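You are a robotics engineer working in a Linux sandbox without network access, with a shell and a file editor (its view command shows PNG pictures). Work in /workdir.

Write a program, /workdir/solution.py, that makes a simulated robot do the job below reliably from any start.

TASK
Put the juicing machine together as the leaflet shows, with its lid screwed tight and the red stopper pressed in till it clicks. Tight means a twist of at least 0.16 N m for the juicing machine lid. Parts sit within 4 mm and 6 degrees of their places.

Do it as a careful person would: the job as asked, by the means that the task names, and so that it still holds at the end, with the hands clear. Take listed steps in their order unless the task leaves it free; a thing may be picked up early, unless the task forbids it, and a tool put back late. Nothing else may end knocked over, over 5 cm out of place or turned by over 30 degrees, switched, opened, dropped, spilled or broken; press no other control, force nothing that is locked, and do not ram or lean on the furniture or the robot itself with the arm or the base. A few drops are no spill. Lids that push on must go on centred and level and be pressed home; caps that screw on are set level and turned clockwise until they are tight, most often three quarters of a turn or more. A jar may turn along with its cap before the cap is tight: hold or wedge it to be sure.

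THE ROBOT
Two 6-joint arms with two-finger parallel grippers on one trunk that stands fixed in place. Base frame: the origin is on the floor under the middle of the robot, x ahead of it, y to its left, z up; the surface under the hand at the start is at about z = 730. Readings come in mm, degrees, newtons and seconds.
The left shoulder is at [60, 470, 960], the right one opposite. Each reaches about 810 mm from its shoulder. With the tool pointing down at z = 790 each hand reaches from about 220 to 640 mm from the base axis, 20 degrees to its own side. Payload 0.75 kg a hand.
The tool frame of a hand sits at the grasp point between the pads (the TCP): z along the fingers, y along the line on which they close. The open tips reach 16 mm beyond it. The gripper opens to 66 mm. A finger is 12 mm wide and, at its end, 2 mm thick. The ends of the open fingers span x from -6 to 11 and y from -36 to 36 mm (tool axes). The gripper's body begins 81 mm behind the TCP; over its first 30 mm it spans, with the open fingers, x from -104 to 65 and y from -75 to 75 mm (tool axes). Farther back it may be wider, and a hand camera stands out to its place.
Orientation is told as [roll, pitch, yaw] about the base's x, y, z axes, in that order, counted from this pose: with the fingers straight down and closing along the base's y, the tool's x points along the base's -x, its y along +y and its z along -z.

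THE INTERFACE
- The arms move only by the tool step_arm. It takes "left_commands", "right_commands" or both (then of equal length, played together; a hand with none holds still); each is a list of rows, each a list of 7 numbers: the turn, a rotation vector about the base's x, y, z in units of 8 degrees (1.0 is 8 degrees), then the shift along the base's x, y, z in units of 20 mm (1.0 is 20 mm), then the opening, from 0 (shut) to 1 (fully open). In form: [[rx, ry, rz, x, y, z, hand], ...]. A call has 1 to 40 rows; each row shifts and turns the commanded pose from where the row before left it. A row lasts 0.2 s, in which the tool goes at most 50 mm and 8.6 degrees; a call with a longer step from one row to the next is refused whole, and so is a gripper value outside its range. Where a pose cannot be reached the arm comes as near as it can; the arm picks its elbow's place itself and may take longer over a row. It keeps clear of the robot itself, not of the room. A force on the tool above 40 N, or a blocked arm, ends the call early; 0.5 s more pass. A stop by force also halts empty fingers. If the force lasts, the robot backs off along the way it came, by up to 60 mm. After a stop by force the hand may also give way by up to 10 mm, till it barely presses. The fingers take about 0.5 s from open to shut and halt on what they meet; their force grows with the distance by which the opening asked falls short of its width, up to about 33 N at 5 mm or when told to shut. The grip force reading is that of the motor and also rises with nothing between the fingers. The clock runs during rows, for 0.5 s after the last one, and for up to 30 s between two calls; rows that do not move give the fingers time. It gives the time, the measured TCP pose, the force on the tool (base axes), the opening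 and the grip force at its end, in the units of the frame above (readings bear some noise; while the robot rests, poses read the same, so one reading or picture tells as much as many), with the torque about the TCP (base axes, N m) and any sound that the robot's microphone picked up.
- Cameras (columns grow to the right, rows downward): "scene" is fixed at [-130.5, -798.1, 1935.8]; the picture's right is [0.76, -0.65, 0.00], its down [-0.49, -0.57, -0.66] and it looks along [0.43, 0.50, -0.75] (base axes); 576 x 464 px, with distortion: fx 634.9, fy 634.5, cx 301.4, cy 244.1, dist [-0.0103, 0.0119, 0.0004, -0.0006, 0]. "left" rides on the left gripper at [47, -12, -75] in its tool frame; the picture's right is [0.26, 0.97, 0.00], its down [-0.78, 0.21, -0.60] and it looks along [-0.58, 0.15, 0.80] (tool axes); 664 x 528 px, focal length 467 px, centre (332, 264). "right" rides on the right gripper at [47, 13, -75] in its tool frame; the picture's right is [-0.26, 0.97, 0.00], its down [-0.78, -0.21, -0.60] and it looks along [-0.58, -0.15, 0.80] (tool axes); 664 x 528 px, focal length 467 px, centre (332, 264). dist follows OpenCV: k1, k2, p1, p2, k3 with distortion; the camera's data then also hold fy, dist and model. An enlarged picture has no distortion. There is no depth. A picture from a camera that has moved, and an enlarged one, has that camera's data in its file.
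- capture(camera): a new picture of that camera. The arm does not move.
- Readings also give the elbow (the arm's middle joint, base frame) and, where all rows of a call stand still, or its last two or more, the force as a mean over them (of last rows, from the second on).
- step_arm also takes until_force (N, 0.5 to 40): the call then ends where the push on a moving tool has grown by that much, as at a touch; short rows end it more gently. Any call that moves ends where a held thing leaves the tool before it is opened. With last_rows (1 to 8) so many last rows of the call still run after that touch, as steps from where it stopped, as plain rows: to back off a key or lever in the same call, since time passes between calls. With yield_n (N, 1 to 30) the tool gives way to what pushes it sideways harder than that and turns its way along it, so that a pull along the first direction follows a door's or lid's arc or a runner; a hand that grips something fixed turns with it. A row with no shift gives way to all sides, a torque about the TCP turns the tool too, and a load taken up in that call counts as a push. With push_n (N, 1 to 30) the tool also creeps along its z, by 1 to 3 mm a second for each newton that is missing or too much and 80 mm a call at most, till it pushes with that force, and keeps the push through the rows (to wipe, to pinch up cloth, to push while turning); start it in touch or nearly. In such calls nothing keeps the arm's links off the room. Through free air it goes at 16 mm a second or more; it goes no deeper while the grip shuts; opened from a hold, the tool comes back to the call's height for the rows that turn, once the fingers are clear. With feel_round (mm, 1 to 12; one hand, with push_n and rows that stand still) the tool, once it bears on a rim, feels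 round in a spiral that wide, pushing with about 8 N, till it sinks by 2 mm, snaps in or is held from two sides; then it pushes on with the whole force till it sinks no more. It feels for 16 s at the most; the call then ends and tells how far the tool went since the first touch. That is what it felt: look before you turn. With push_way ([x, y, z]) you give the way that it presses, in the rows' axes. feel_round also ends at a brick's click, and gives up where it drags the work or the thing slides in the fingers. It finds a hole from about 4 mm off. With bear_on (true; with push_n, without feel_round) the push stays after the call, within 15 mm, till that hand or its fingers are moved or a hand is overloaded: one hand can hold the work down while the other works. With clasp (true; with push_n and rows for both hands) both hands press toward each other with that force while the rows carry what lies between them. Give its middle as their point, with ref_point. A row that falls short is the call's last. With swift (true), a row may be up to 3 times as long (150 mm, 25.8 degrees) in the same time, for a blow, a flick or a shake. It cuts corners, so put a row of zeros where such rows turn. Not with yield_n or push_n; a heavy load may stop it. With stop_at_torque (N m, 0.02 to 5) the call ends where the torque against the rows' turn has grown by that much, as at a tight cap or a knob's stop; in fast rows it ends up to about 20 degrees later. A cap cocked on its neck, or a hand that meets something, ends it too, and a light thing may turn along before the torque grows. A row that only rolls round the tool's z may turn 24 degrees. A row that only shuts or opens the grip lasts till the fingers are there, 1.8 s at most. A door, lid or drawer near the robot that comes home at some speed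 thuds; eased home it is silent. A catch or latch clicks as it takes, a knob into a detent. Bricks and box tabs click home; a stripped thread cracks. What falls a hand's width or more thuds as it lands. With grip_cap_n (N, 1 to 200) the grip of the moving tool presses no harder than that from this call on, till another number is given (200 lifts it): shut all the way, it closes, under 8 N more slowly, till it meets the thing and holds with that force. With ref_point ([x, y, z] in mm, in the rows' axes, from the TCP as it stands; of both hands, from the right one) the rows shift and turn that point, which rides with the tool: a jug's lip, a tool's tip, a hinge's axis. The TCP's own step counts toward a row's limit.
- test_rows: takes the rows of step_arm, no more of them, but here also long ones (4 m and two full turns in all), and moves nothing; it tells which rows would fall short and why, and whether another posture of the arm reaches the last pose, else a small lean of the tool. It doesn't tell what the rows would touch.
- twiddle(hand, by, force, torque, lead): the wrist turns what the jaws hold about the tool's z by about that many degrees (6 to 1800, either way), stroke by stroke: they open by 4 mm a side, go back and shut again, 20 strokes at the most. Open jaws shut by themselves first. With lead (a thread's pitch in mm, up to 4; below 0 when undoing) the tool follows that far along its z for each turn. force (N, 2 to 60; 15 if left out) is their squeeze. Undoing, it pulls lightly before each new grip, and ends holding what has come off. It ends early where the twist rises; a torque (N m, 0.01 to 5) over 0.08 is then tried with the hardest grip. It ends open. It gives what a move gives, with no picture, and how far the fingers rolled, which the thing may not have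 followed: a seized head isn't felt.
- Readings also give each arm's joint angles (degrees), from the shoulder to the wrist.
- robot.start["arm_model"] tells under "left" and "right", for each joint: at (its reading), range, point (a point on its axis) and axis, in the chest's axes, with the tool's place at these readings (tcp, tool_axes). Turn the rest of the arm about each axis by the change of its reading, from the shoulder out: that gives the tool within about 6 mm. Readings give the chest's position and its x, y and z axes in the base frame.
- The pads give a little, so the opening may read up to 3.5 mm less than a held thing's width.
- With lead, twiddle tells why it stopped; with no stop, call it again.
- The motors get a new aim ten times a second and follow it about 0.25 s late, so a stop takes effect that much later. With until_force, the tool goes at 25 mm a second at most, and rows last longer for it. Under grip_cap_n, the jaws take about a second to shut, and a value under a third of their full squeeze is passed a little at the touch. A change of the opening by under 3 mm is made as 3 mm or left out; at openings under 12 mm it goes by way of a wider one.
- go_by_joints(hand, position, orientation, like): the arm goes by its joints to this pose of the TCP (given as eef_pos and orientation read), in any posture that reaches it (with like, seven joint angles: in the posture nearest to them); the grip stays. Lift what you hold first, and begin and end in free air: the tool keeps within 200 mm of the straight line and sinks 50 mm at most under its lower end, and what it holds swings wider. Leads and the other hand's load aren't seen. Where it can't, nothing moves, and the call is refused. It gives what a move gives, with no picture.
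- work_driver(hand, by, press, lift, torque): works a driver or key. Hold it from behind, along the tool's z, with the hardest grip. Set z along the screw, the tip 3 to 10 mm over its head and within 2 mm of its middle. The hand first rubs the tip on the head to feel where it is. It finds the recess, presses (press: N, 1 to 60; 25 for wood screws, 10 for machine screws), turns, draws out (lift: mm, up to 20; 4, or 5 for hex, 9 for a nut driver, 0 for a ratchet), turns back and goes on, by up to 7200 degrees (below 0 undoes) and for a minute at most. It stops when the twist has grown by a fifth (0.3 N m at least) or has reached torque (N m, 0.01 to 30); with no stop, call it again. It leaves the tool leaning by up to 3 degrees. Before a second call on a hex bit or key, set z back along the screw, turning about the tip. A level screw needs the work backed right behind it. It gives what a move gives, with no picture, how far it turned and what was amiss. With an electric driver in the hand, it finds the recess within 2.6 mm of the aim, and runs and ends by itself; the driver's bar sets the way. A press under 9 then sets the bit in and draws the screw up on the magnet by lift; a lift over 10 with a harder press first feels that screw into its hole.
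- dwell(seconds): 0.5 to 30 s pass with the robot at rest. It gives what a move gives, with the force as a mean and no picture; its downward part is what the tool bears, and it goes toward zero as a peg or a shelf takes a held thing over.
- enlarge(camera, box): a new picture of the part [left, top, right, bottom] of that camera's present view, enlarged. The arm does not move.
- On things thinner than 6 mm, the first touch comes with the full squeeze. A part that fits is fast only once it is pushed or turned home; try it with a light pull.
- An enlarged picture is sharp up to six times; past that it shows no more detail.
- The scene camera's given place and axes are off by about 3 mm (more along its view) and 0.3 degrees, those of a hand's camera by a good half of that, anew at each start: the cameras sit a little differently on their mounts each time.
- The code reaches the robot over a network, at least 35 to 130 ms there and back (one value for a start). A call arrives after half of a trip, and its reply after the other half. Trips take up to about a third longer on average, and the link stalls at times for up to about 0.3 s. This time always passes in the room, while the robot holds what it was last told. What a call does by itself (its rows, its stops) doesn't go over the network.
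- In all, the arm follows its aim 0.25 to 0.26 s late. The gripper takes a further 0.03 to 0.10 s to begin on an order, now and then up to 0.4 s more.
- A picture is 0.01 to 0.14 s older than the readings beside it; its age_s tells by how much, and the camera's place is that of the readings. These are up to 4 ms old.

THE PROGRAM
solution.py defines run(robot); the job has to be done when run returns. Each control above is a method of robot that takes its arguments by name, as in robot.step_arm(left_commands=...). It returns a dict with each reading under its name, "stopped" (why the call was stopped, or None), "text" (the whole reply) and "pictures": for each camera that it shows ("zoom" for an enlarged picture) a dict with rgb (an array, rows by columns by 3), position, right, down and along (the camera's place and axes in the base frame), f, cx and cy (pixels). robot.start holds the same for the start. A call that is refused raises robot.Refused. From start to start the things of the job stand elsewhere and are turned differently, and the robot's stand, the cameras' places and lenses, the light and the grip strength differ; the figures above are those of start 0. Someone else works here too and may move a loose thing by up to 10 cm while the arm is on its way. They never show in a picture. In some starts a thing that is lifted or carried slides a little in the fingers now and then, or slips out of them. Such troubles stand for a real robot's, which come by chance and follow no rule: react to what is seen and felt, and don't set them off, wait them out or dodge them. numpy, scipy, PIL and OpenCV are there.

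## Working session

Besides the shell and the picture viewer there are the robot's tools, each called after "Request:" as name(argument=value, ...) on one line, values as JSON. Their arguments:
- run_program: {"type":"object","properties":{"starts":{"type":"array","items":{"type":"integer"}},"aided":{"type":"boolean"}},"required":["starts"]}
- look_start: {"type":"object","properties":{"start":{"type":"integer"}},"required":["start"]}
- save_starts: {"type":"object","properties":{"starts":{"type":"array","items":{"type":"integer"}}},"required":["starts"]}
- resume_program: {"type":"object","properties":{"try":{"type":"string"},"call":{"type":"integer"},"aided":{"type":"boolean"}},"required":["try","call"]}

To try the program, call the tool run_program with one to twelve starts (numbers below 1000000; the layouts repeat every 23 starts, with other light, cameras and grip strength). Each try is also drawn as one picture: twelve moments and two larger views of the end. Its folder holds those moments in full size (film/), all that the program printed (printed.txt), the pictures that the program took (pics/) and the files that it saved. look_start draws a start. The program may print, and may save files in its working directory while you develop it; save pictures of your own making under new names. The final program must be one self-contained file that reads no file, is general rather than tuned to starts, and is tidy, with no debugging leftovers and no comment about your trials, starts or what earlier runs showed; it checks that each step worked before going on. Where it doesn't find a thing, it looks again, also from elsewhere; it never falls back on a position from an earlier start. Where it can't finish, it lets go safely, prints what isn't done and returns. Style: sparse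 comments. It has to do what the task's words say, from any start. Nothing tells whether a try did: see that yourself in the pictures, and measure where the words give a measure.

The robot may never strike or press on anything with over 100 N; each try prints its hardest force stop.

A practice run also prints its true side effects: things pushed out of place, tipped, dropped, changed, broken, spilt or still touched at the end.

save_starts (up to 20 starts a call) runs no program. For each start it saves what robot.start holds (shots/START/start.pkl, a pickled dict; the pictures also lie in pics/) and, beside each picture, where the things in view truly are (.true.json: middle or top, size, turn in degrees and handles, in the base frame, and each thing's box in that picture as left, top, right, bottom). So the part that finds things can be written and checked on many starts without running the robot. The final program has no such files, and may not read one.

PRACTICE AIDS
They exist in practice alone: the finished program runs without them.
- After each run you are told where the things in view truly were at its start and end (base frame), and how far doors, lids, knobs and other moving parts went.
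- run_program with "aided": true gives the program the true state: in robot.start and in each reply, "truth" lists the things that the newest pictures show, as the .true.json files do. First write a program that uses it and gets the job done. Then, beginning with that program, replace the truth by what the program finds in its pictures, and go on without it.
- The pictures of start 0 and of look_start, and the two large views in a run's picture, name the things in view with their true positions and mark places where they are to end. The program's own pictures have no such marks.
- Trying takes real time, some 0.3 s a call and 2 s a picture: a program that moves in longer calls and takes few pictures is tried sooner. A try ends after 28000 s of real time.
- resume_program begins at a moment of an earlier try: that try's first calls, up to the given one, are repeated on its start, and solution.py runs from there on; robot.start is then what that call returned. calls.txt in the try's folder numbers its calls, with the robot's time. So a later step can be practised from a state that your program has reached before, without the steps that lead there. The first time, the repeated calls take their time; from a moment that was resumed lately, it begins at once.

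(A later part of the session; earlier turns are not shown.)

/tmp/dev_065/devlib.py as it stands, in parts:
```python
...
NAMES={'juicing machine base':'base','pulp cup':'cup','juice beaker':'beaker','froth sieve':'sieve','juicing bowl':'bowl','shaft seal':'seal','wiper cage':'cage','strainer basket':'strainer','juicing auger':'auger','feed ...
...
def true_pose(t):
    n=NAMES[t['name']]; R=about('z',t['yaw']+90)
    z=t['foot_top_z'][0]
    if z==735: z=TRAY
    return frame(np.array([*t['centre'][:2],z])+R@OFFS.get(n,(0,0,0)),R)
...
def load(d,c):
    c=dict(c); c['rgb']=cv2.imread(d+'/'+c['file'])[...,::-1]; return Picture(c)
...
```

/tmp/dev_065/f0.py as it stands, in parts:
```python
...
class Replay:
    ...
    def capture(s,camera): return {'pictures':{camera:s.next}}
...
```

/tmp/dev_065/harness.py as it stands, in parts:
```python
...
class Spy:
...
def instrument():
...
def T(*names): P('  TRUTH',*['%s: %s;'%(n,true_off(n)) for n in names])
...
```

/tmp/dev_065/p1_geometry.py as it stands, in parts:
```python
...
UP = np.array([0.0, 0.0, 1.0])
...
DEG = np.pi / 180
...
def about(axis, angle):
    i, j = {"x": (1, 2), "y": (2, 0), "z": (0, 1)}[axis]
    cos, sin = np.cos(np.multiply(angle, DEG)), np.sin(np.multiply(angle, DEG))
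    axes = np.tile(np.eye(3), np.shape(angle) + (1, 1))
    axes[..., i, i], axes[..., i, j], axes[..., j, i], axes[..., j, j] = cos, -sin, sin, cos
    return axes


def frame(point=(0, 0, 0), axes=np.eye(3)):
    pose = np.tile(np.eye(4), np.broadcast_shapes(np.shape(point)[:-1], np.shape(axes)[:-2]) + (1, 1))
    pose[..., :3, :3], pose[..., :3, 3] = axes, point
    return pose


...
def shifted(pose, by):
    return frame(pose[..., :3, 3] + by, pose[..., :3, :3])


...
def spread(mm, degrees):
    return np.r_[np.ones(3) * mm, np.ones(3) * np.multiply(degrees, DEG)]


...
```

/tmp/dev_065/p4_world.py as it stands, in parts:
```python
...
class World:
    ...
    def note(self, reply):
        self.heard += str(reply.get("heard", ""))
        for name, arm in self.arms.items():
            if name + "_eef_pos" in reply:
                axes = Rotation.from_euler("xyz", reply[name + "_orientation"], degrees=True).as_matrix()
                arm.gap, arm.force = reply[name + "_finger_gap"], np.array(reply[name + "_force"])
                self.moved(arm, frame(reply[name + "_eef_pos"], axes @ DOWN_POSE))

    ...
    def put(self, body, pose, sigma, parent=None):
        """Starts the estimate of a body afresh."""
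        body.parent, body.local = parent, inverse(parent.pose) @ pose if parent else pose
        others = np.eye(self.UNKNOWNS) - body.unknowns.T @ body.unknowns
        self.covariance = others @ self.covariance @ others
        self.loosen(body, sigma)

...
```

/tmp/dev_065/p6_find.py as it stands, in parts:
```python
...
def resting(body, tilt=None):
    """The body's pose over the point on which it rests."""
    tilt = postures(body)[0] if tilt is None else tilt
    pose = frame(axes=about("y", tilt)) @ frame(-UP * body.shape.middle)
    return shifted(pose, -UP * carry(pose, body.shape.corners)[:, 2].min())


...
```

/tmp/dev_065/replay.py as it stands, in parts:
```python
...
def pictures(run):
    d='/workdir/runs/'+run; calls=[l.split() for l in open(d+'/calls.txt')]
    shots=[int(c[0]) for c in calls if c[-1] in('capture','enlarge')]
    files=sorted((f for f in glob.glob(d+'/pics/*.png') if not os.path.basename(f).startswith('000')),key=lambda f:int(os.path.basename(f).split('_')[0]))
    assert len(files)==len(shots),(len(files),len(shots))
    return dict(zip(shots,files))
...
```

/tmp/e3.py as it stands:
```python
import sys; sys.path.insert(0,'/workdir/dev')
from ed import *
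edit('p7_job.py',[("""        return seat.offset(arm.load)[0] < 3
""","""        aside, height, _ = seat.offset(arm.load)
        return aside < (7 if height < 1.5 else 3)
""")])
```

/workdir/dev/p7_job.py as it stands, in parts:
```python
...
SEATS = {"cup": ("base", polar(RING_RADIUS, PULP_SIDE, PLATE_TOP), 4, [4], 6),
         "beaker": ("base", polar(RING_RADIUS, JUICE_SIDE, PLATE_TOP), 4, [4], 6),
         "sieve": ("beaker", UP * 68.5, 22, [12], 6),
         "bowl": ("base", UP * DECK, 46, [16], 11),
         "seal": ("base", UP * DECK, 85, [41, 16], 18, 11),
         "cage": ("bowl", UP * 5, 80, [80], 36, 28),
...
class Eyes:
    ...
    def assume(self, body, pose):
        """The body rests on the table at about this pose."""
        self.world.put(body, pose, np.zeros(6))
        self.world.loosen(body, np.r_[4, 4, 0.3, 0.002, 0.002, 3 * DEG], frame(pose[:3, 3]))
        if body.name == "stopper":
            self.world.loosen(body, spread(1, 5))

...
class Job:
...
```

Request:
run_program(starts=[201,202,203,204,205,206,207,208,209,210])

```text
start 201: the program ran to its end; ended at 908 s after 828 calls; force stops 0; side effects: none; picture: runs/065_start201/film.png
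truly, at the start (base frame, mm): juicing machine base middle [494.0, -60.0, 823.0], turned -93.0 degrees; pulp cup middle [453.0, -485.0, 782.0], turned -110.0 degrees; juice beaker middle [470.0, -265.0, 782.0], turned -90.0 degrees; froth sieve middle [385.0, -365.0, 750.0], turned -90.0 degrees; juicing bowl middle [569.0, 330.0, 777.0], turned -90.0 degrees; shaft seal middle [370.0, -255.0, 744.0], turned -90.0 degrees; wiper cage middle [595.0, -290.0, 766.0], turned -90.0 degrees; strainer basket middle [595.0, -440.0, 772.0], turned -90.0 degrees; juicing auger middle [473.0, 175.0, 775.0], turned -90.0 degrees; feed hopper middle [598.0, 175.0, 757.0], turned -90.0 degrees; food pusher middle [346.0, 198.0, 780.0], turned 91.0 degrees; juicing machine lid middle [403.0, 338.0, 775.0], turned -90.0 degrees; spout stopper middle [313.0, -252.0, 744.0], turned 176.0 degrees; juicing machine fittings tray middle [495.0, -365.0, 734.0], turned -90.0 degrees; juicing machine parts tray middle [495.0, 265.0, 734.0], turned -90.0 degrees
truly, at the end (base frame, mm): juicing machine base middle [310.0, -32.0, 823.0], turned -100.0 degrees; pulp cup middle [259.0, 49.0, 789.0], turned 77.0 degrees; juice beaker middle [234.0, -91.0, 788.0], turned -125.0 degrees; froth sieve middle [234.0, -90.0, 825.0], turned -173.0 degrees; juicing bowl middle [331.0, -34.0, 912.0], turned -101.0 degrees; feed hopper middle [350.0, -38.0, 1031.0], turned 159.0 degrees; food pusher middle [350.0, -38.0, 1022.0], turned 24.0 degrees; juicing machine lid middle [349.0, -38.0, 985.0], turned 49.0 degrees; spout stopper middle [248.0, -82.0, 898.0], turned -72.0 degrees
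the juicing machine is put together

start 202: the program ran to its end; ended at 888 s after 798 calls; force stops 0; side effects: none; picture: runs/065_start202/film.png
truly, at the start (base frame, mm): juicing machine base middle [534.0, 56.0, 823.0], turned -89.0 degrees; pulp cup middle [541.0, -413.0, 782.0], turned -88.0 degrees; juice beaker middle [535.0, -213.0, 782.0], turned -88.0 degrees; froth sieve middle [453.0, -316.0, 750.0], turned -88.0 degrees; juicing bowl middle [608.0, 465.0, 777.0], turned -89.0 degrees; shaft seal middle [290.0, -153.0, 740.0], turned -43.0 degrees; wiper cage middle [661.0, -235.0, 766.0], turned -88.0 degrees; strainer basket middle [665.0, -385.0, 772.0], turned -88.0 degrees; juicing auger middle [514.0, 309.0, 775.0], turned -89.0 degrees; feed hopper middle [639.0, 310.0, 757.0], turned -89.0 degrees; food pusher middle [416.0, 349.0, 780.0], turned -161.0 degrees; juicing machine lid middle [442.0, 471.0, 775.0], turned -89.0 degrees; spout stopper middle [449.0, -392.0, 746.0], turned -129.0 degrees; juicing machine parts tray middle [535.0, 399.0, 734.0], turned -89.0 degrees
truly, at the end (base frame, mm): juicing machine base middle [337.0, 45.0, 823.0], turned -94.0 degrees; pulp cup middle [279.0, 123.0, 789.0], turned -29.0 degrees; juice beaker middle [267.0, -20.0, 788.0], turned -128.0 degrees; froth sieve middle [267.0, -20.0, 825.0], turned -159.0 degrees; juicing bowl middle [358.0, 45.0, 912.0], turned -96.0 degrees; feed hopper middle [377.0, 42.0, 1031.0], turned -163.0 degrees; food pusher middle [377.0, 43.0, 1022.0], turned -131.0 degrees; juicing machine lid middle [377.0, 42.0, 985.0], turned 131.0 degrees; spout stopper middle [280.0, -9.0, 898.0], turned -175.0 degrees
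setback: the hopper is not where it was
the juicing machine is put together

start 203: the program ran to its end; ended at 991 s after 920 calls; force stops 0; side effects: none; picture: runs/065_start203/film.png
truly, at the start (base frame, mm): juicing machine base middle [451.0, 10.0, 823.0], turned -90.0 degrees; pulp cup middle [484.0, -429.0, 782.0], turned -89.0 degrees; juice beaker middle [479.0, -229.0, 782.0], turned -89.0 degrees; froth sieve middle [396.0, -331.0, 750.0], turned -89.0 degrees; juicing bowl middle [569.0, 380.0, 777.0], turned -90.0 degrees; shaft seal middle [264.0, -312.0, 740.0], turned -36.0 degrees; wiper cage middle [605.0, -251.0, 766.0], turned -89.0 degrees; strainer basket middle [608.0, -401.0, 772.0], turned -89.0 degrees; juicing auger middle [424.0, 253.0, 775.0], turned -101.0 degrees; feed hopper middle [598.0, 225.0, 757.0], turned -90.0 degrees; food pusher middle [247.0, 243.0, 775.0], turned 29.0 degrees; juicing machine lid middle [403.0, 388.0, 775.0], turned -90.0 degrees; spout stopper middle [373.0, -411.0, 746.0], turned -173.0 degrees; juicing machine fittings tray middle [506.0, -328.0, 734.0], turned -89.0 degrees; juicing machine parts tray middle [495.0, 315.0, 734.0], turned -90.0 degrees
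truly, at the end (base frame, mm): juicing machine base middle [329.0, -39.0, 823.0], turned -91.0 degrees; pulp cup middle [266.0, 34.0, 789.0], turned 114.0 degrees; juice beaker middle [263.0, -107.0, 788.0], turned -1.0 degrees; froth sieve middle [264.0, -107.0, 825.0], turned 10.0 degrees; juicing bowl middle [350.0, -39.0, 912.0], turned -93.0 degrees; feed hopper middle [370.0, -41.0, 1031.0], turned -135.0 degrees; food pusher middle [370.0, -40.0, 1022.0], turned 75.0 degrees; juicing machine lid middle [369.0, -40.0, 985.0], turned -140.0 degrees; spout stopper middle [276.0, -98.0, 898.0], turned 147.0 degrees; juicing machine parts tray middle [495.0, 315.0, 734.0], turned -90.0 degrees
the juicing machine is put together

start 204: the program ran to its end; ended at 898 s after 808 calls; force stops 0; side effects: none; picture: runs/065_start204/film.png
truly, at the start (base frame, mm): juicing machine base middle [450.0, -9.0, 823.0], turned -89.0 degrees; pulp cup middle [477.0, -439.0, 782.0], turned -88.0 degrees; juice beaker middle [470.0, -239.0, 782.0], turned -88.0 degrees; froth sieve middle [389.0, -342.0, 750.0], turned -88.0 degrees; juicing bowl middle [564.0, 376.0, 777.0], turned -88.0 degrees; shaft seal middle [264.0, -459.0, 740.0], turned 168.0 degrees; wiper cage middle [596.0, -260.0, 766.0], turned -88.0 degrees; strainer basket middle [601.0, -410.0, 772.0], turned -88.0 degrees; juicing auger middle [473.0, 218.0, 775.0], turned -88.0 degrees; feed hopper middle [598.0, 222.0, 757.0], turned -88.0 degrees; food pusher middle [389.0, 216.0, 780.0], turned 0.0 degrees; juicing machine lid middle [398.0, 379.0, 775.0], turned -88.0 degrees; spout stopper middle [360.0, -481.0, 746.0], turned -96.0 degrees; juicing machine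 fittings tray middle [499.0, -338.0, 734.0], turned -88.0 degrees
truly, at the end (base frame, mm): juicing machine base middle [335.0, -41.0, 823.0], turned -104.0 degrees; pulp cup middle [291.0, 44.0, 789.0], turned 174.0 degrees; juice beaker middle [254.0, -93.0, 788.0], turned -138.0 degrees; froth sieve middle [255.0, -92.0, 825.0], turned 57.0 degrees; juicing bowl middle [356.0, -45.0, 912.0], turned -107.0 degrees; feed hopper middle [374.0, -51.0, 1031.0], turned 158.0 degrees; food pusher middle [374.0, -51.0, 1022.0], turned -70.0 degrees; juicing machine lid middle [374.0, -51.0, 985.0], turned -32.0 degrees; spout stopper middle [269.0, -85.0, 898.0], turned 161.0 degrees
setback: the base is not where it was
the juicing machine is put together

start 205: the program ran to its end; ended at 651 s after 559 calls; force stops 0; side effects: none; picture: runs/065_start205/film.png
truly, at the start (base frame, mm): juicing machine base middle [493.0, 0.0, 823.0], turned -93.0 degrees; pulp cup middle [490.0, -418.0, 782.0], turned -89.0 degrees; juice beaker middle [486.0, -218.0, 782.0], turned -89.0 degrees; froth sieve middle [262.0, -196.0, 745.0], turned -132.0 degrees; juicing bowl middle [569.0, 380.0, 777.0], turned -90.0 degrees; shaft seal middle [484.0, -305.0, 744.0], turned 76.0 degrees; wiper cage middle [612.0, -241.0, 766.0], turned -89.0 degrees; strainer basket middle [640.0, -410.0, 772.0], turned -164.0 degrees; juicing auger middle [473.0, 225.0, 775.0], turned -90.0 degrees; feed hopper middle [598.0, 225.0, 757.0], turned -90.0 degrees; food pusher middle [370.0, 245.0, 780.0], turned -90.0 degrees; juicing machine lid middle [403.0, 388.0, 775.0], turned -90.0 degrees; spout stopper middle [415.0, -441.0, 746.0], turned -31.0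 degrees; juicing machine fittings tray middle [513.0, -318.0, 734.0], turned -89.0 degrees; juicing machine parts tray middle [495.0, 315.0, 734.0], turned -90.0 degrees
truly, at the end (base frame, mm): juicing machine base middle [319.0, -39.0, 823.0], turned -91.0 degrees; pulp cup middle [256.0, 35.0, 789.0], turned -153.0 degrees; juice beaker middle [254.0, -109.0, 788.0], turned -134.0 degrees; froth sieve middle [255.0, -108.0, 825.0], turned 140.0 degrees; juicing bowl middle [339.0, -40.0, 912.0], turned -89.0 degrees; strainer basket middle [358.0, -40.0, 912.0], turned 140.0 degrees; juicing auger middle [211.0, 136.0, 770.0], turned -105.0 degrees; feed hopper middle [598.0, 225.0, 757.0], turned -90.0 degrees; food pusher middle [370.0, 245.0, 780.0], turned -90.0 degrees; juicing machine lid middle [403.0, 388.0, 775.0], turned -90.0 degrees; spout stopper middle [414.0, -444.0, 746.0], turned -121.0 degrees; juicing machine parts tray middle [495.0, 315.0, 734.0], turned -90.0 degrees; juicing machine fittings tray middle [513.0, -318.0, 734.0], turned -89.0 degrees
setback: the beaker is not where it was
setback: the sieve is not where it was
setback: the left arm was stopped in row 10 (left hand): the held thing left the tool; the commanded pose is now the measured one
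setback: no way to hold the auger
setback: no way to hold the auger
setback: the auger is not where it was
setback: no way to hold the auger
setback: no way to hold the auger
gave up after 6 attempts
not done: auger, lid, hopper, pusher, stopper

start 206: the program ran to its end; ended at 1213 s after 1094 calls; force stops 0; side effects: none; picture: runs/065_start206/film.png
truly, at the start (base frame, mm): juicing machine base middle [557.0, -47.0, 823.0], turned -87.0 degrees; pulp cup middle [509.0, -425.0, 782.0], turned -141.0 degrees; juice beaker middle [520.0, -265.0, 782.0], turned -90.0 degrees; froth sieve middle [252.0, -323.0, 745.0], turned 101.0 degrees; juicing bowl middle [619.0, 330.0, 777.0], turned -90.0 degrees; shaft seal middle [426.0, -293.0, 744.0], turned -39.0 degrees; wiper cage middle [645.0, -290.0, 766.0], turned -90.0 degrees; strainer basket middle [645.0, -440.0, 772.0], turned -90.0 degrees; juicing auger middle [523.0, 175.0, 775.0], turned -90.0 degrees; feed hopper middle [648.0, 175.0, 757.0], turned -90.0 degrees; food pusher middle [431.0, 195.0, 780.0], turned 89.0 degrees; juicing machine lid middle [453.0, 338.0, 775.0], turned -90.0 degrees; spout stopper middle [286.0, -441.0, 741.0], turned -172.0 degrees; juicing machine fittings tray middle [545.0, -365.0, 734.0], turned -90.0 degrees
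truly, at the end (base frame, mm): juicing machine base middle [312.0, -40.0, 823.0], turned -96.0 degrees; pulp cup middle [255.0, 39.0, 789.0], turned -96.0 degrees; juice beaker middle [241.0, -103.0, 788.0], turned -138.0 degrees; froth sieve middle [241.0, -102.0, 825.0], turned 64.0 degrees; juicing bowl middle [334.0, -41.0, 912.0], turned -98.0 degrees; feed hopper middle [352.0, -45.0, 1031.0], turned -113.0 degrees; food pusher middle [352.0, -45.0, 1022.0], turned 10.0 degrees; juicing machine lid middle [352.0, -44.0, 985.0], turned 98.0 degrees; spout stopper middle [254.0, -93.0, 898.0], turned 175.0 degrees
setback: the left arm was stopped in row 10 (left hand): the held thing left the tool; the commanded pose is now the measured one
setback: the left hand cannot reach so far
the juicing machine is put together

start 207: the program ran to its end; ended at 918 s after 790 calls; force stops 0; side effects: none; picture: runs/065_start207/film.png
truly, at the start (base frame, mm): juicing machine base middle [484.0, -5.0, 823.0], turned -84.0 degrees; pulp cup middle [399.0, -449.0, 782.0], turned 63.0 degrees; juice beaker middle [476.0, -228.0, 782.0], turned -90.0 degrees; froth sieve middle [392.0, -329.0, 750.0], turned -90.0 degrees; juicing bowl middle [564.0, 390.0, 777.0], turned -87.0 degrees; shaft seal middle [484.0, -332.0, 744.0], turned -49.0 degrees; wiper cage middle [601.0, -253.0, 766.0], turned -90.0 degrees; strainer basket middle [602.0, -403.0, 772.0], turned -90.0 degrees; juicing auger middle [477.0, 229.0, 775.0], turned -87.0 degrees; feed hopper middle [602.0, 236.0, 757.0], turned -87.0 degrees; food pusher middle [359.0, 240.0, 780.0], turned 98.0 degrees; juicing machine lid middle [398.0, 388.0, 775.0], turned -87.0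 degrees; spout stopper middle [255.0, -331.0, 741.0], turned -58.0 degrees; juicing machine fittings tray middle [502.0, -328.0, 734.0], turned -90.0 degrees; juicing machine parts tray middle [494.0, 320.0, 734.0], turned -87.0 degrees
truly, at the end (base frame, mm): juicing machine base middle [321.0, -40.0, 823.0], turned -93.0 degrees; pulp cup middle [260.0, 35.0, 789.0], turned 89.0 degrees; juice beaker middle [253.0, -109.0, 788.0], turned -127.0 degrees; froth sieve middle [253.0, -109.0, 825.0], turned -116.0 degrees; juicing bowl middle [342.0, -40.0, 912.0], turned -95.0 degrees; feed hopper middle [360.0, -43.0, 1031.0], turned -138.0 degrees; food pusher middle [361.0, -43.0, 1022.0], turned 154.0 degrees; juicing machine lid middle [361.0, -43.0, 985.0], turned 28.0 degrees; spout stopper middle [265.0, -96.0, 898.0], turned -100.0 degrees; juicing machine parts tray middle [494.0, 320.0, 734.0], turned -87.0 degrees
setback: the cage is not where it was
the juicing machine is put together

start 208: the program ran to its end; ended at 998 s after 855 calls; force stops 0; side effects: none; picture: runs/065_start208/film.png
truly, at the start (base frame, mm): juicing machine base middle [575.0, 52.0, 823.0], turned -84.0 degrees; pulp cup middle [532.0, -383.0, 782.0], turned -91.0 degrees; juice beaker middle [534.0, -183.0, 782.0], turned -91.0 degrees; froth sieve middle [448.0, -282.0, 750.0], turned -91.0 degrees; juicing bowl middle [614.0, 450.0, 777.0], turned -87.0 degrees; shaft seal middle [267.0, -129.0, 740.0], turned 99.0 degrees; wiper cage middle [659.0, -209.0, 766.0], turned -91.0 degrees; strainer basket middle [652.0, -373.0, 772.0], turned -3.0 degrees; juicing auger middle [526.0, 290.0, 775.0], turned -87.0 degrees; feed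 hopper middle [651.0, 296.0, 757.0], turned -87.0 degrees; food pusher middle [422.0, 304.0, 780.0], turned -87.0 degrees; juicing machine lid middle [448.0, 449.0, 775.0], turned -87.0 degrees; spout stopper middle [371.0, -379.0, 744.0], turned 179.0 degrees; juicing machine fittings tray middle [558.0, -283.0, 734.0], turned -91.0 degrees
truly, at the end (base frame, mm): juicing machine base middle [333.0, 45.0, 823.0], turned -89.0 degrees; pulp cup middle [265.0, 115.0, 789.0], turned 19.0 degrees; juice beaker middle [271.0, -28.0, 788.0], turned -130.0 degrees; froth sieve middle [272.0, -26.0, 825.0], turned 74.0 degrees; juicing bowl middle [354.0, 46.0, 912.0], turned -92.0 degrees; feed hopper middle [373.0, 46.0, 1031.0], turned 170.0 degrees; food pusher middle [374.0, 45.0, 1022.0], turned 170.0 degrees; juicing machine lid middle [373.0, 45.0, 985.0], turned -149.0 degrees; spout stopper middle [280.0, -15.0, 898.0], turned -114.0 degrees
the juicing machine is put together

start 209: the program ran to its end; ended at 884 s after 806 calls; force stops 0; side effects: none; picture: runs/065_start209/film.png
truly, at the start (base frame, mm): juicing machine base middle [553.0, 98.0, 823.0], turned -92.0 degrees; pulp cup middle [538.0, -353.0, 782.0], turned -82.0 degrees; juice beaker middle [511.0, -155.0, 782.0], turned -82.0 degrees; froth sieve middle [440.0, -265.0, 750.0], turned -82.0 degrees; juicing bowl middle [607.0, 502.0, 777.0], turned -92.0 degrees; shaft seal middle [297.0, -203.0, 740.0], turned -174.0 degrees; wiper cage middle [638.0, -163.0, 766.0], turned -82.0 degrees; strainer basket middle [689.0, -335.0, 772.0], turned -69.0 degrees; juicing auger middle [505.0, 350.0, 775.0], turned -92.0 degrees; feed hopper middle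 [630.0, 346.0, 757.0], turned -92.0 degrees; food pusher middle [403.0, 374.0, 780.0], turned -92.0 degrees; juicing machine lid middle [441.0, 516.0, 775.0], turned -92.0 degrees; spout stopper middle [293.0, -292.0, 741.0], turned 140.0 degrees; juicing machine fittings tray middle [549.0, -250.0, 734.0], turned -82.0 degrees
truly, at the end (base frame, mm): juicing machine base middle [330.0, 42.0, 823.0], turned -92.0 degrees; pulp cup middle [268.0, 117.0, 789.0], turned 128.0 degrees; juice beaker middle [263.0, -27.0, 788.0], turned 164.0 degrees; froth sieve middle [262.0, -27.0, 825.0], turned 111.0 degrees; juicing bowl middle [351.0, 43.0, 912.0], turned -94.0 degrees; feed hopper middle [370.0, 43.0, 1031.0], turned 161.0 degrees; food pusher middle [370.0, 43.0, 1022.0], turned 158.0 degrees; juicing machine lid middle [370.0, 42.0, 985.0], turned -66.0 degrees; spout stopper middle [275.0, -14.0, 898.0], turned 175.0 degrees
the juicing machine is put together

start 210: the program ran to its end; ended at 592 s after 485 calls; force stops 0; side effects: none; picture: runs/065_start210/film.png
truly, at the start (base frame, mm): juicing machine base middle [529.0, -61.0, 823.0], turned -88.0 degrees; pulp cup middle [470.0, -465.0, 782.0], turned -90.0 degrees; juice beaker middle [470.0, -265.0, 782.0], turned -90.0 degrees; froth sieve middle [385.0, -365.0, 750.0], turned -90.0 degrees; juicing bowl middle [562.0, 375.0, 777.0], turned -86.0 degrees; shaft seal middle [252.0, -454.0, 740.0], turned -86.0 degrees; wiper cage middle [595.0, -290.0, 766.0], turned -90.0 degrees; strainer basket middle [618.0, -467.0, 772.0], turned 34.0 degrees; juicing auger middle [477.0, 213.0, 775.0], turned -86.0 degrees; feed hopper middle [602.0, 222.0,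 757.0], turned -86.0 degrees; food pusher middle [373.0, 226.0, 780.0], turned -86.0 degrees; juicing machine lid middle [396.0, 371.0, 775.0], turned -86.0 degrees; spout stopper middle [269.0, -250.0, 741.0], turned -76.0 degrees; juicing machine fittings tray middle [495.0, -365.0, 734.0], turned -90.0 degrees
truly, at the end (base frame, mm): juicing machine base middle [323.0, -43.0, 823.0], turned -97.0 degrees; pulp cup middle [269.0, 37.0, 789.0], turned 119.0 degrees; juice beaker middle [251.0, -105.0, 788.0], turned -161.0 degrees; froth sieve middle [252.0, -104.0, 825.0], turned -160.0 degrees; juicing bowl middle [344.0, -46.0, 912.0], turned -96.0 degrees; strainer basket middle [363.0, -48.0, 912.0], turned -106.0 degrees; juicing auger middle [477.0, 213.0, 775.0], turned -86.0 degrees; feed hopper middle [602.0, 222.0, 757.0], turned -86.0 degrees; food pusher middle [373.0, 226.0, 780.0], turned -86.0 degrees; juicing machine lid middle [396.0, 371.0, 775.0], turned -86.0 degrees; juicing machine parts tray middle [493.0, 304.0, 734.0], turned -86.0 degrees; juicing machine fittings tray middle [495.0, -365.0, 734.0], turned -90.0 degrees
setback: the beaker is not where it was
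setback: the right arm was stopped in row 17 (right hand): the held thing left the tool; the commanded pose is now the measured one
setback: no way to hold the strainer
setback: the strainer is not where it was
setback: the strainer is not where it was
setback: no way to hold the strainer
setback: no way to hold the strainer
gave up after 6 attempts
not done: strainer, auger, lid, hopper, pusher, stopper
```

View /workdir/runs/065_start205/film.png

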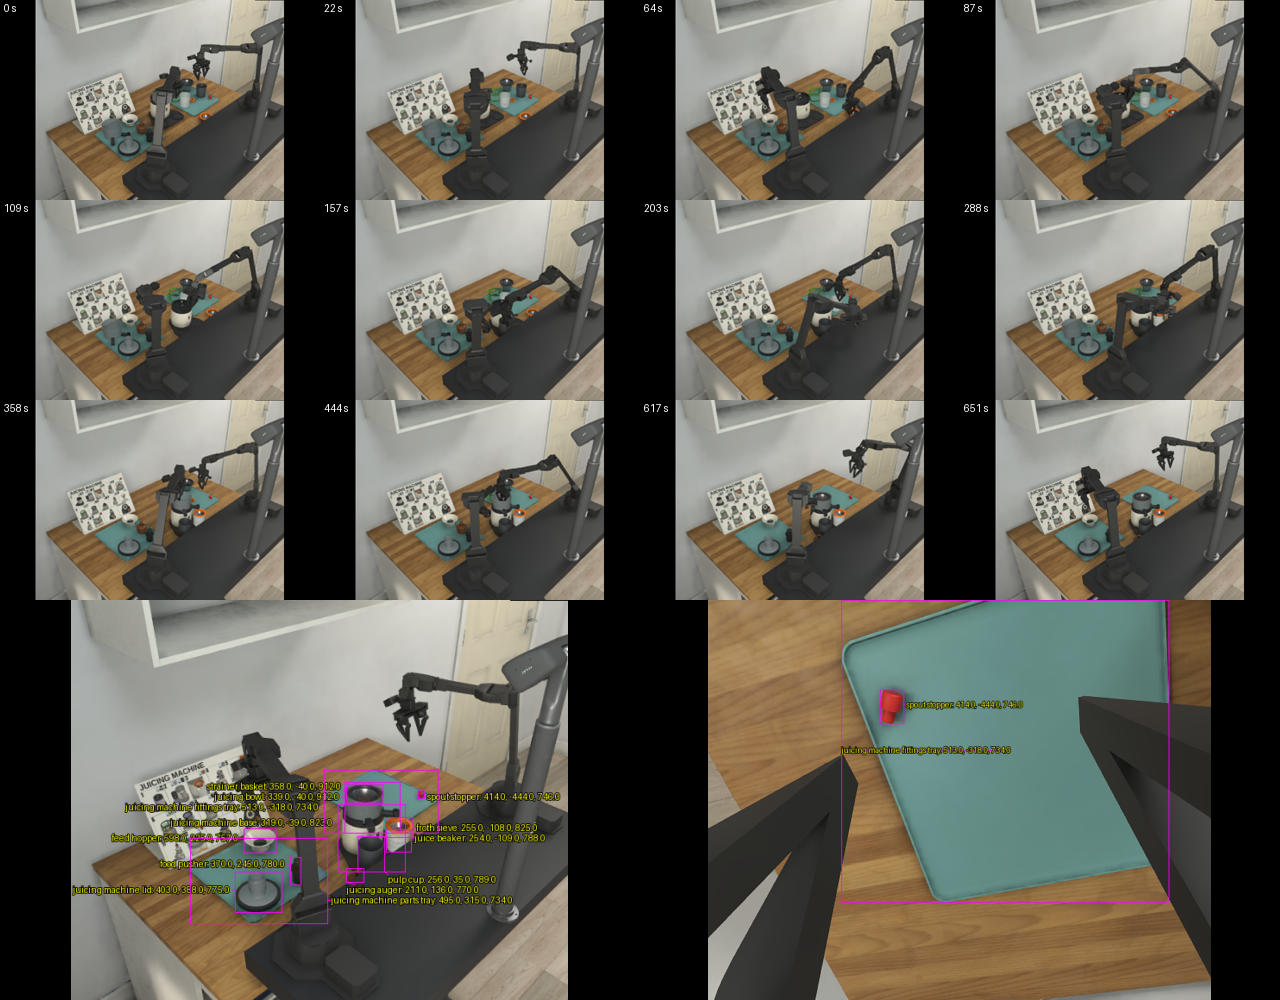

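```bash
cd /workdir; ls runs/065_start210 runs/065_start210/film | head -30 | tr '\n' ' '; ls runs/065_start210/pics | wc -l; grep -n "left the tool" runs/065_start210/calls.txt runs/065_start205/calls.txt runs/065_start206/calls.txt | cut -c1-220; sed -n '400,404p' runs/065_start210/calls.txt | cut -c1-200
```

```text
runs/065_start210: calls.txt film film.png pics printed.txt solution.py  runs/065_start210/film: 00_0s.png 01_23s.png 02_57s.png 03_84s.png 04_118s.png 05_149s.png 06_187s.png 07_236s.png 08_297s.png 09_388s.png 10_479s.png 11_592s.png 434
400 467.4 s step_arm
401 468.4 s step_arm
402 469.4 s step_arm
403 470.5 s step_arm
404 471.5 s step_arm
```

```bash
cd /workdir; cat dev/replay.py | head -30; for s in 205 210; do ls runs/065_start$s/pics/*.png | tail -42 | sed 's/.*\///;s/.png//' | tr '\n' ' '; echo; done; tail -3 runs/065_start205/calls.txt; sed -n 1,149p dev/p6_find.py | sed -n '1,60p'
```

```text
"""offline helpers: pictures of a run by call number, and the world at a checkpoint brought forward by the readings"""
import sys; sys.path.insert(0,'/workdir/dev')
import devlib,json
from devlib import *
import harness
def pictures(run):
    d='/workdir/runs/'+run; calls=[l.split() for l in open(d+'/calls.txt')]
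    shots=[int(c[0]) for c in calls if c[-1] in('capture','enlarge')]
    files=sorted((f for f in glob.glob(d+'/pics/*.png') if not os.path.basename(f).startswith('000')),key=lambda f:int(os.path.basename(f).split('_')[0]))
    assert len(files)==len(shots),(len(files),len(shots))
    return dict(zip(shots,files))
def data(f):
    c=json.load(open(f[:-4]+'.json')); c['rgb']=cv2.imread(f)[...,::-1]; return c
def world_at(run,ck,call):
    """the checkpoint's world, moved on by the readings up to this call"""
    d='/workdir/runs/'+run; n0,old=pickle.load(open(d+'/ck_%s.pkl'%ck,'rb')); job=harness.rebuild(old,None); w=job.world
    for k,a,r in pickle.load(open(d+'/calls.pkl','rb'))[n0:call]:
        if k=='step_arm': w.note(r)
    return job
def shot(w,run,call,name):
    p=Picture(data(pictures(run)[call])); p.camera=w.cameras[name]
    if name in w.arms: w.moved(w.arms[name],p.pose@inverse(w.mounts[name]))
    w.picture=p; return p
517_right 520_left 522_right 523_zoom 526_right 527_zoom 531_right 532_zoom 536_right 537_left 538_zoom 543_right 544_left 545_zoom 554_right 555_left 556_zoom 559_right 560_left 561_zoom 563_left 567_right 569_left 570_zoom 573_left 574_zoom 578_left 579_zoom 586_left 587_zoom 589_left 590_zoom 593_left 594_zoom 595_left 596_zoom 599_left 600_zoom 602_left 603_zoom 604_left 605_zoom 
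423_right 424_left 425_zoom 430_right 431_left 432_zoom 453_right 454_left 456_zoom 461_right 462_left 463_zoom 469_right 470_left 471_zoom 474_right 475_left 476_zoom 479_right 481_left 484_right 485_zoom 488_right 489_zoom 494_right 495_zoom 504_right 505_zoom 507_right 508_zoom 510_right 511_left 513_right 514_zoom 517_right 518_left 520_right 521_zoom 523_right 525_right 526_zoom 528_right 
557 644.0 s enlarge
558 650.0 s step_arm
559 651.0 s step_arm
# ---------------------------------------------------------------- finding things

# Colours as log green, log red over green and log green over blue.
PAINT = {"beaker": (5.1, -0.08, 0.0), "cup": (4.2, -0.05, -0.02), "sieve": (4.8, 0.6, 0.7),
         "bowl": (4.7, -0.13, -0.03), "seal": (4.8, 0.6, 0.7), "cage": (4.85, -0.37, 0.5),
         "strainer": (4.3, -0.04, -0.02), "auger": (4.3, 0.31, 0.26), "lid": (4.6, -0.1, -0.03),
         "hopper": (5.25, 0.0, 0.06), "pusher": (4.15, -0.03, -0.01), "stopper": (4.15, 1.1, 0.03),
         "left tray": (4.85, -0.28, 0.0), "right tray": (4.85, -0.28, 0.0)}
KEYED = ("base", "bowl", "left tray", "right tray")
# The tilts at which a part can rest, the usual one first.
POSTURES = {"beaker": (0, 86), "cup": (0, 86), "seal": (0, 88, 180), "cage": (0, 88), "strainer": (0, 73),
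            "auger": (0, 84), "lid": (0, 124), "hopper": (0, 61), "pusher": (0, 83), "stopper": (90, 180)}


class View:
    """A picture kept together with the pose that its camera had beside an anchor, a thing at rest."""

    def __init__(self, world, picture, anchor):
        self.picture, self.anchor = picture, anchor
        self.local = inverse(anchor.pose) @ picture.camera.pose
        level = np.log(cv2.blur(picture.rgb, (3, 3)).astype(np.float32) + 12)
        self.tint = np.dstack([level[..., 1], level[..., 0] - level[..., 1], level[..., 1] - level[..., 2]])
        cells = np.moveaxis(np.indices(picture.size // 8 + 1), 0, 2).reshape(-1, 2) * 8 + 4
        far = self.eye[:3, 3] + 3000 * picture.rays(self.eye, cells)
        hidden = np.any([shape.hides(pose, self.eye[:3, 3], far)
                         for arm in world.arms.values() for shape, pose in arm.solids()], axis=0)
        self.free = ~hidden.reshape(picture.size // 8 + 1)

    @property
    def eye(self):
        return self.anchor.pose @ self.local

    def sample(self, poses, points):
        pixels, depth = self.picture.project(self.eye, carry_all(poses, points))
        whole = np.clip(pixels, 0, self.picture.size - 1).astype(np.int32)
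        free = self.free[whole[..., 0] // 8, whole[..., 1] // 8]
        return pixels, whole, free & self.picture.inside(pixels) & (depth > 40)

    def evidence(self, body, poses, coarse):
        """How well the body would explain the picture at each pose, and how much of it would show."""
        shape, rng = body.shape, np.random.default_rng(0)
        score, shown = np.zeros((2, len(poses)))
        middles, depth = self.picture.project(self.eye, poses[:, :3, :3] @ shape.middle + poses[:, :3, 3])
        chosen = (depth > 60) & self.picture.inside(middles, -40)
        if not chosen.any():
            return score, shown
        poses = poses[chosen]
        eyes = np.einsum("nji,nj->ni", poses[:, :3, :3], self.eye[:3, 3] - poses[:, :3, 3])
        if body.name not in KEYED:
            poses = poses @ spun(np.arctan2(eyes[:, 1], eyes[:, 0]) / DEG)
            eyes = np.c_[np.hypot(eyes[:, 0], eyes[:, 1]), 0 * eyes[:, 0], eyes[:, 2]]
        eye = np.median(eyes, axis=0)
        points, tangents, _ = shape.edges(eye, shape.size / 20)
        seen = rng.permutation(np.flatnonzero(~shape.hides(frame(), eye, points)))[:50 if coarse else 250]
        pixels, _, free = self.sample(poses, points[seen])
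        along = self.sample(poses, points[seen] + tangents[seen])[0] - pixels
        blur = (3 if self.picture.f / np.median(depth[chosen]) < 1.3 else 6) if coarse else 1.5
        edge = self.picture.match(pixels, along[..., ::-1] * (1, -1), blur) * (blur / 1.5) ** 0.5
        score[chosen], shown[chosen] = (edge * free).mean(1), free.mean(1)
        if body.name in PAINT:
```

```bash
cd /workdir; python3 - <<'EOF'
import cv2,numpy as np
fs=['205/pics/573_left','205/pics/574_zoom','205/pics/586_left','210/pics/484_right','210/pics/485_zoom','210/pics/507_right']
ims=[cv2.resize(cv2.imread('runs/065_start'+f+'.png'),(440,350)) for f in fs]
cv2.imwrite('/tmp/m.png',np.vstack([np.hstack(ims[:3]),np.hstack(ims[3:])]))
EOF
```

```text
(no output)
```

View /tmp/m.png

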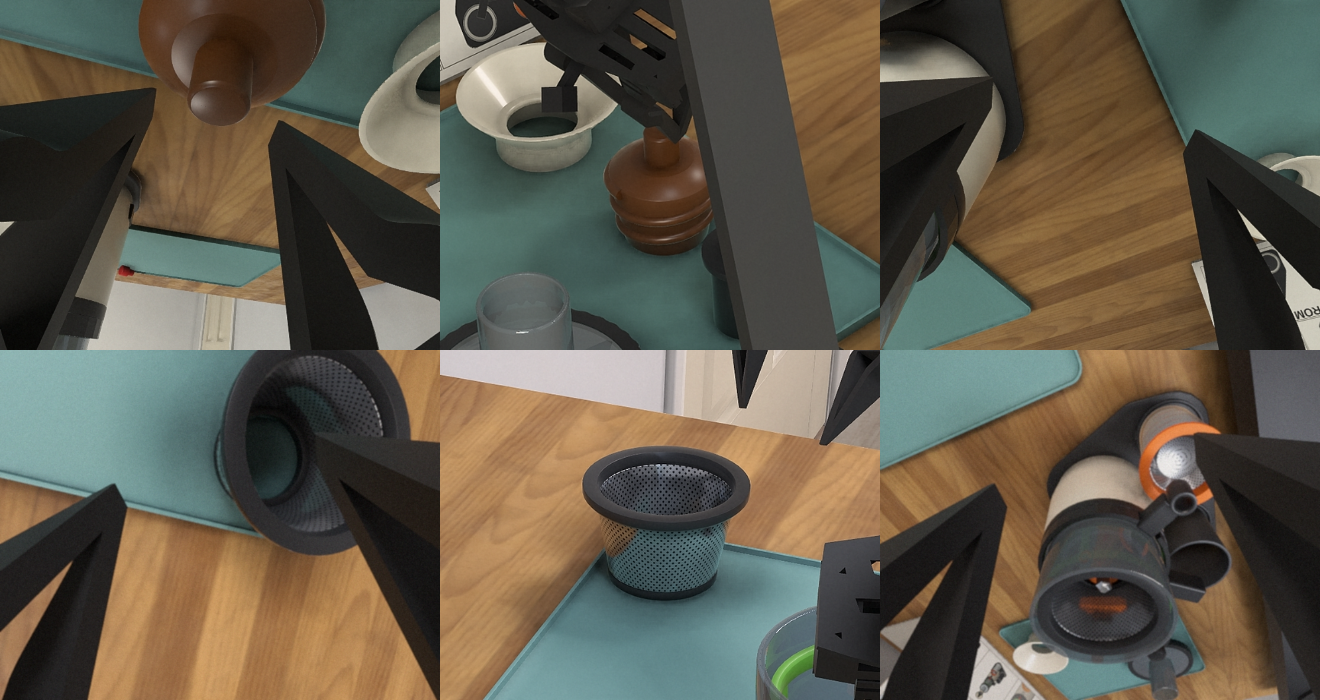

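```bash
cd /workdir; python3 - <<'EOF'
import cv2,numpy as np
fs=['205/pics/589_left','205/pics/590_zoom','205/pics/604_left']
ims=[cv2.resize(cv2.imread('runs/065_start'+f+'.png'),(440,350)) for f in fs]
cv2.imwrite('/tmp/m.png',np.hstack(ims))
EOF
grep -n '"auger"' -A4 dev/p2_shapes.py | head -8; sed -n 60,149p dev/p6_find.py | sed -n '/^def floor_under/,$p'; ls dev/x0.py dev/t*.py dev/g*.py dev/f*.py; grep -l "drop" dev/*.py | tr '\n' ' '
```

```text
71:    "auger": Shape([Lathe([(0, 0), (26.4, 0), (33, 30), (34, 49.6), (20, 57.4), (10.8, 57.4), (10.7, 78), (0, 80)])],
72-                   [(10.7, 78), (10.9, 57.4), (34, 49.7), (27, 0.3)], [(10.9, 58, 10.9, 78)], contrast=0.75),
73-    "lid": Shape([Lathe([(66, 0), (70.3, 0), (70.3, 15), (60, 14.8), (66, 0)]),
74-                  Lathe([(60, 14.8), (27, 15.5), (27, 81), (24, 81), (24, 12)], opaque=False)],
75-                 [(70.2, 15), (60, 14.8), (69.8, -0.5), (26.8, 79.8), (24, 80), (27, 15.5)], [(27, 15, 27, 80)],
def floor_under(world, points):
    height = np.full(len(points), TABLE)
    for tray in (world.things["left tray"], world.things["right tray"]):
        if tray.local is not None:
            height[(np.abs(carry(inverse(tray.pose), points)[:, :2]) < (172, 157)).all(1)] = TRAY
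    return height


def grid(xs, ys, step, turns=(0,)):
    return np.stack(np.meshgrid(np.arange(*xs, step), np.arange(*ys, step), turns), 3).reshape(-1, 3)


def likeliest(world, body, views, xs, ys, tilt=None):
    """The resting pose within these bounds that best explains the views."""
    large, posture = body.name == "base" or "tray" in body.name, resting(body, tilt)
    lying = on_side(posture)
    if large:
        heading = 0 if body.local is None else bearing(body.pose[:3, 0])
        spots = grid(xs, ys, 6.0, heading + np.arange(-6, 7, 3))
        rounds = [(6, 2, range(-4, 5)), (2, 1, (-0.5, 0, 0.5))]
    elif lying:
        spots = grid(xs, ys, 6.0, range(0, 360, 45))
        rounds = [(12, 3, range(0, 360, 15)), (3, 1, (-8, -4, 0, 4, 8))]
    else:
        spots = grid(xs, ys, 5.0)
        rounds = [(6, 1.5, [0])] + [(0, 1, range(0, 360, 2)), (2, 1, (-2, -1, 0, 1, 2))] * (body.name in KEYED)

    def rate(spots, coarse):
        points = spots * (1, 1, 0)
        points[:, 2] = TABLE if large else floor_under(world, points)
        poses, scores = frame(points, about("z", spots[:, 2])) @ posture, np.zeros(len(spots))
        for group in [spots[:, 2] == angle for angle in np.unique(spots[:, 2])] if lying else [slice(None)]:
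            score, shown = np.sum([view.evidence(body, poses[group], coarse) for view in views], axis=0)
            scores[group] = score / (shown + 0.6)
        return scores, poses

    if not large:
        behind = carry(inverse(world.things["left tray"].pose), spots * (1, 1, 0)) - LEAFLET.corners.min(0)
        spots = spots[(behind[:, 0] < -10) | (behind[:, 1] < 0)]
    for other in world.known():
        if other is not body and "tray" not in other.name and not other.parent and not large:
            centre = other.middle if other.lying else other.place
            taken = np.linalg.norm(spots[:, :2] - centre[:2], axis=1) < min(other.shape.radius, 60)
            if other.name == "base":
                taken |= (np.abs(carry(inverse(other.pose), spots * (1, 1, 0))[:, :2] + (90, 0)) < (60, 115)).all(1)
            spots = spots[~taken]
    rough, results = rate(spots, True)[0], []
    for _ in range(3):
        spot = spots[rough.argmax()]
        rough[np.linalg.norm((spots - spot)[:, :2], axis=1) < 20] = -1
        for reach, step, turns in rounds:
            near = spot + grid((-reach, reach + 0.1), (-reach, reach + 0.1), step, turns)
            scores, poses = rate(near, False)
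            spot = near[scores.argmax()]
        results.append((poses[scores.argmax()], scores.max()))
    return max(results, key=lambda result: result[1])[0]
dev/f0.py
dev/f1.py
dev/f2.py
dev/f3.py
dev/f4.py
dev/g1.py
dev/g2.py
dev/g3.py
dev/t1.py
dev/t2.py
dev/t3.py
dev/t4.py
dev/x0.py
dev/dry.py dev/e2.py dev/e3.py dev/harness.py dev/p7_job.py 
```

View /tmp/m.png

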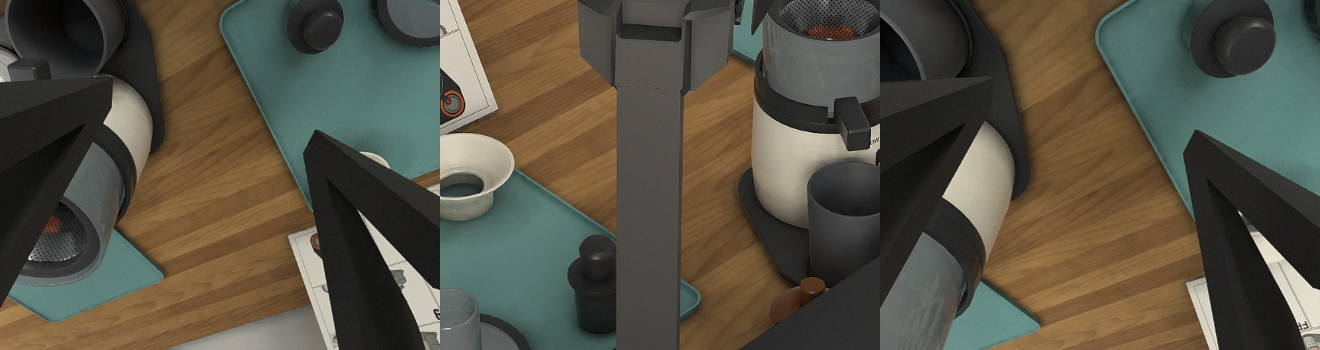

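```bash
cd /workdir; grep -n -E "^(SEEN|FOUND|PLAIN)" dev/p*.py; sed -n 60,92p dev/p6_find.py; cat dev/e3.py | head -40; sed -n '/^class World/,/def note/p' dev/p4_world.py | head -50
```

```text
dev/p4_world.py:8:SEEN, FOUND, PLAIN = 0.25, 0.35, 0.5  # shares of a thing's edges that a picture bears out
        if body.name in PAINT:
            points = rng.permutation(shape.skin(SKIN_STEP))[:120]
            _, whole, free = self.sample(poses, points[~shape.hides(frame(), eye, points)][:16 if coarse else 60])
            tolerance = np.r_[0.45, 0.09 + 0.2 * np.abs(PAINT[body.name][1:])]
            off = ((self.tint[whole[..., 1], whole[..., 0]] - PAINT[body.name]) / tolerance) ** 2
            weight = {"stopper": 1.5, "seal": 0.6}.get(body.name, 0.3)
            score[chosen] += weight * ((np.exp(-0.5 * off.sum(2)) - 0.3) * free).mean(1)
        return score, shown


def postures(body):
    return POSTURES.get(body.name, (0,))


def toppled(body):
    return body.lying and postures(body)[0] == 0


def on_side(pose):
    return 45 < tilt_of(pose) < 135


def end_for_end(body, pose):
    middle = carry(pose, body.shape.middle)
    return shifted(spun(180) @ shifted(pose, -middle), middle)


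def resting(body, tilt=None):
    """The body's pose over the point on which it rests."""
    tilt = postures(body)[0] if tilt is None else tilt
    pose = frame(axes=about("y", tilt)) @ frame(-UP * body.shape.middle)
    return shifted(pose, -UP * carry(pose, body.shape.corners)[:, 2].min())

"""practice only: sets a fallen part right again"""
import sys; sys.path.insert(0,'/workdir/dev')
from harness import *
import harness
def run(robot):
    job=begin(robot,'/workdir/runs/048_start10/ck_drop_seal.pkl'); name='seal'
    def go():
        b=job.things[name]; arm=job.owner[name]
        def right():
            job.eyes.inspect(b); P('RESULT',name,'found',b.middle.round(),'tilt %.0f'%tilt_of(b.pose),'dir %.0f'%bearing(b.pose[:3,2]),harness.SPY.truth[name]['centre'],harness.SPY.truth[name]['tilt'])
            if tilt_of(b.pose)>15: job.move(b); raise Failure('moved; look again')
        job.persist(right)
    guarded(go,job)
class World:
    """The Kalman filter over arms, cameras and things, and the looks that feed it."""
    UNKNOWNS = 2 * 12 + (3 + len(SHAPES) + 1) * 6

    def __init__(self, robot):
        self.robot, self.rng = robot, np.random.default_rng(0)
        self.members, self.used, self.heard, self.seen = [], 0, "", set()
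        self.covariance = np.zeros((self.UNKNOWNS, self.UNKNOWNS))
        self.arms = {name: Arm(self, name, side) for name, side in (("left", 1), ("right", -1))}
        self.things = {name: Body(self, name, shape) for name, shape in SHAPES.items() if name != "tray"}
        self.things.update({name: Body(self, name, SHAPES["tray"]) for name in ("left tray", "right tray")})
        self.cameras = {name: Body(self, name) for name in ("scene", "left", "right")}
        self.lenses = {name: Picture(robot.start["pictures"][name]) for name in self.cameras}
        self.note(robot.start)
        self.put(self.cameras["scene"], self.lenses["scene"].pose, np.r_[3, 3, 6, np.full(3, 0.3 * DEG)])
        for name, arm in self.arms.items():
            self.add_noise(arm.unknowns.T, np.r_[1.2, 1.0, 1.2, 2.6, 2.0, 3.5, STRAY])
            mount = arm.pose @ inverse(arm.read) @ self.lenses[name].pose
            self.put(self.cameras[name], mount, np.r_[1.5, 1.5, 3, np.full(3, 0.17 * DEG)], arm)
        self.mounts = {name: camera.local for name, camera in self.cameras.items()}

    def allot(self, member, count):
        self.members.append(member)
        self.used += count
        return np.eye(self.UNKNOWNS)[self.used - count:self.used]

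    def other(self, arm):
        return next(other for other in self.arms.values() if other is not arm)

    def add_noise(self, ways, sigma):
        self.covariance += (ways * sigma) @ (ways * sigma).T

    def absorb(self, change):
        for member in self.members:
            member.absorb(change)

    def note(self, reply):
```

Request:
save_starts(starts=[205,210])

```text
shots/205: start.pkl, pics/000_scene.true.json, pics/000_right.true.json, pics/000_left.true.json
shots/210: start.pkl, pics/000_scene.true.json, pics/000_right.true.json, pics/000_left.true.json
```

```bash
cd /workdir; cat >> dev/harness.py <<'EOF'
def afresh(robot,number,first,n0):
    """a new Job in the middle of an earlier try: parts before `first` are seated, the rest are where the truth has them"""
    global LOG,SPY,JOB
    LOG=open('log.txt','w'); SPY=Spy(robot); SPY.n0=n0; instrument(); now=robot.start
    SPY.start=pickle.load(open('/workdir/shots/%d/start.pkl'%number,'rb')); JOB=job=Job(SPY); w=job.world; w.note(now)
    old={}
    for f in glob.glob('/workdir/shots/%d/pics/*.true.json'%number)+glob.glob('/workdir/shots/%d/pics/*.true.json'%(number%23)):
        d=json.load(open(f))
        for t in (d['things'] if isinstance(d,dict) else d):
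            if t['name'] in NAMES: old.setdefault(NAMES[t['name']],t)
    SPY.capture(camera='scene'); T={**old,**SPY.truth}; order=list(SEATS); job.todo=order[order.index(first):]
    for n,k in (('base','base'),('left tray','trayL'),('right tray','trayR')):
        w.put(w.things[n],true_pose(T[k]),np.r_[2,2,0.3,0.002,0.002,DEG]); w.things[n].vague=False
    for n in order:
        b=w.things[n]
        if n not in job.todo: w.put(b,shifted(job.seats[n].pose,-UP*5*(n=='lid')),spread(1,0.5),job.base); b.vague=False
        elif n!=first: job.eyes.assume(b,frame(true_pose(T[n])[:3,3],about('z',T[n]['yaw']+180))@resting(b) if n=='stopper' else true_pose(T[n]))
    for a in w.arms.values(): a.opening=min(a.gap/66,1)
    return job
EOF
python3 - <<'EOF'
import sys; sys.path.insert(0,'/workdir/dev')
from replay import *
for r,ks in (('065_start205',('579_','586_')),('065_start210',('495_','504_'))):
    p=pictures(r); print(r,[(c,os.path.basename(f)) for c,f in p.items() if os.path.basename(f).startswith(ks)])
EOF
```

```text
065_start205 [(532, '579_zoom.png'), (539, '586_left.png')]
065_start210 [(452, '495_zoom.png'), (460, '504_right.png')]
```

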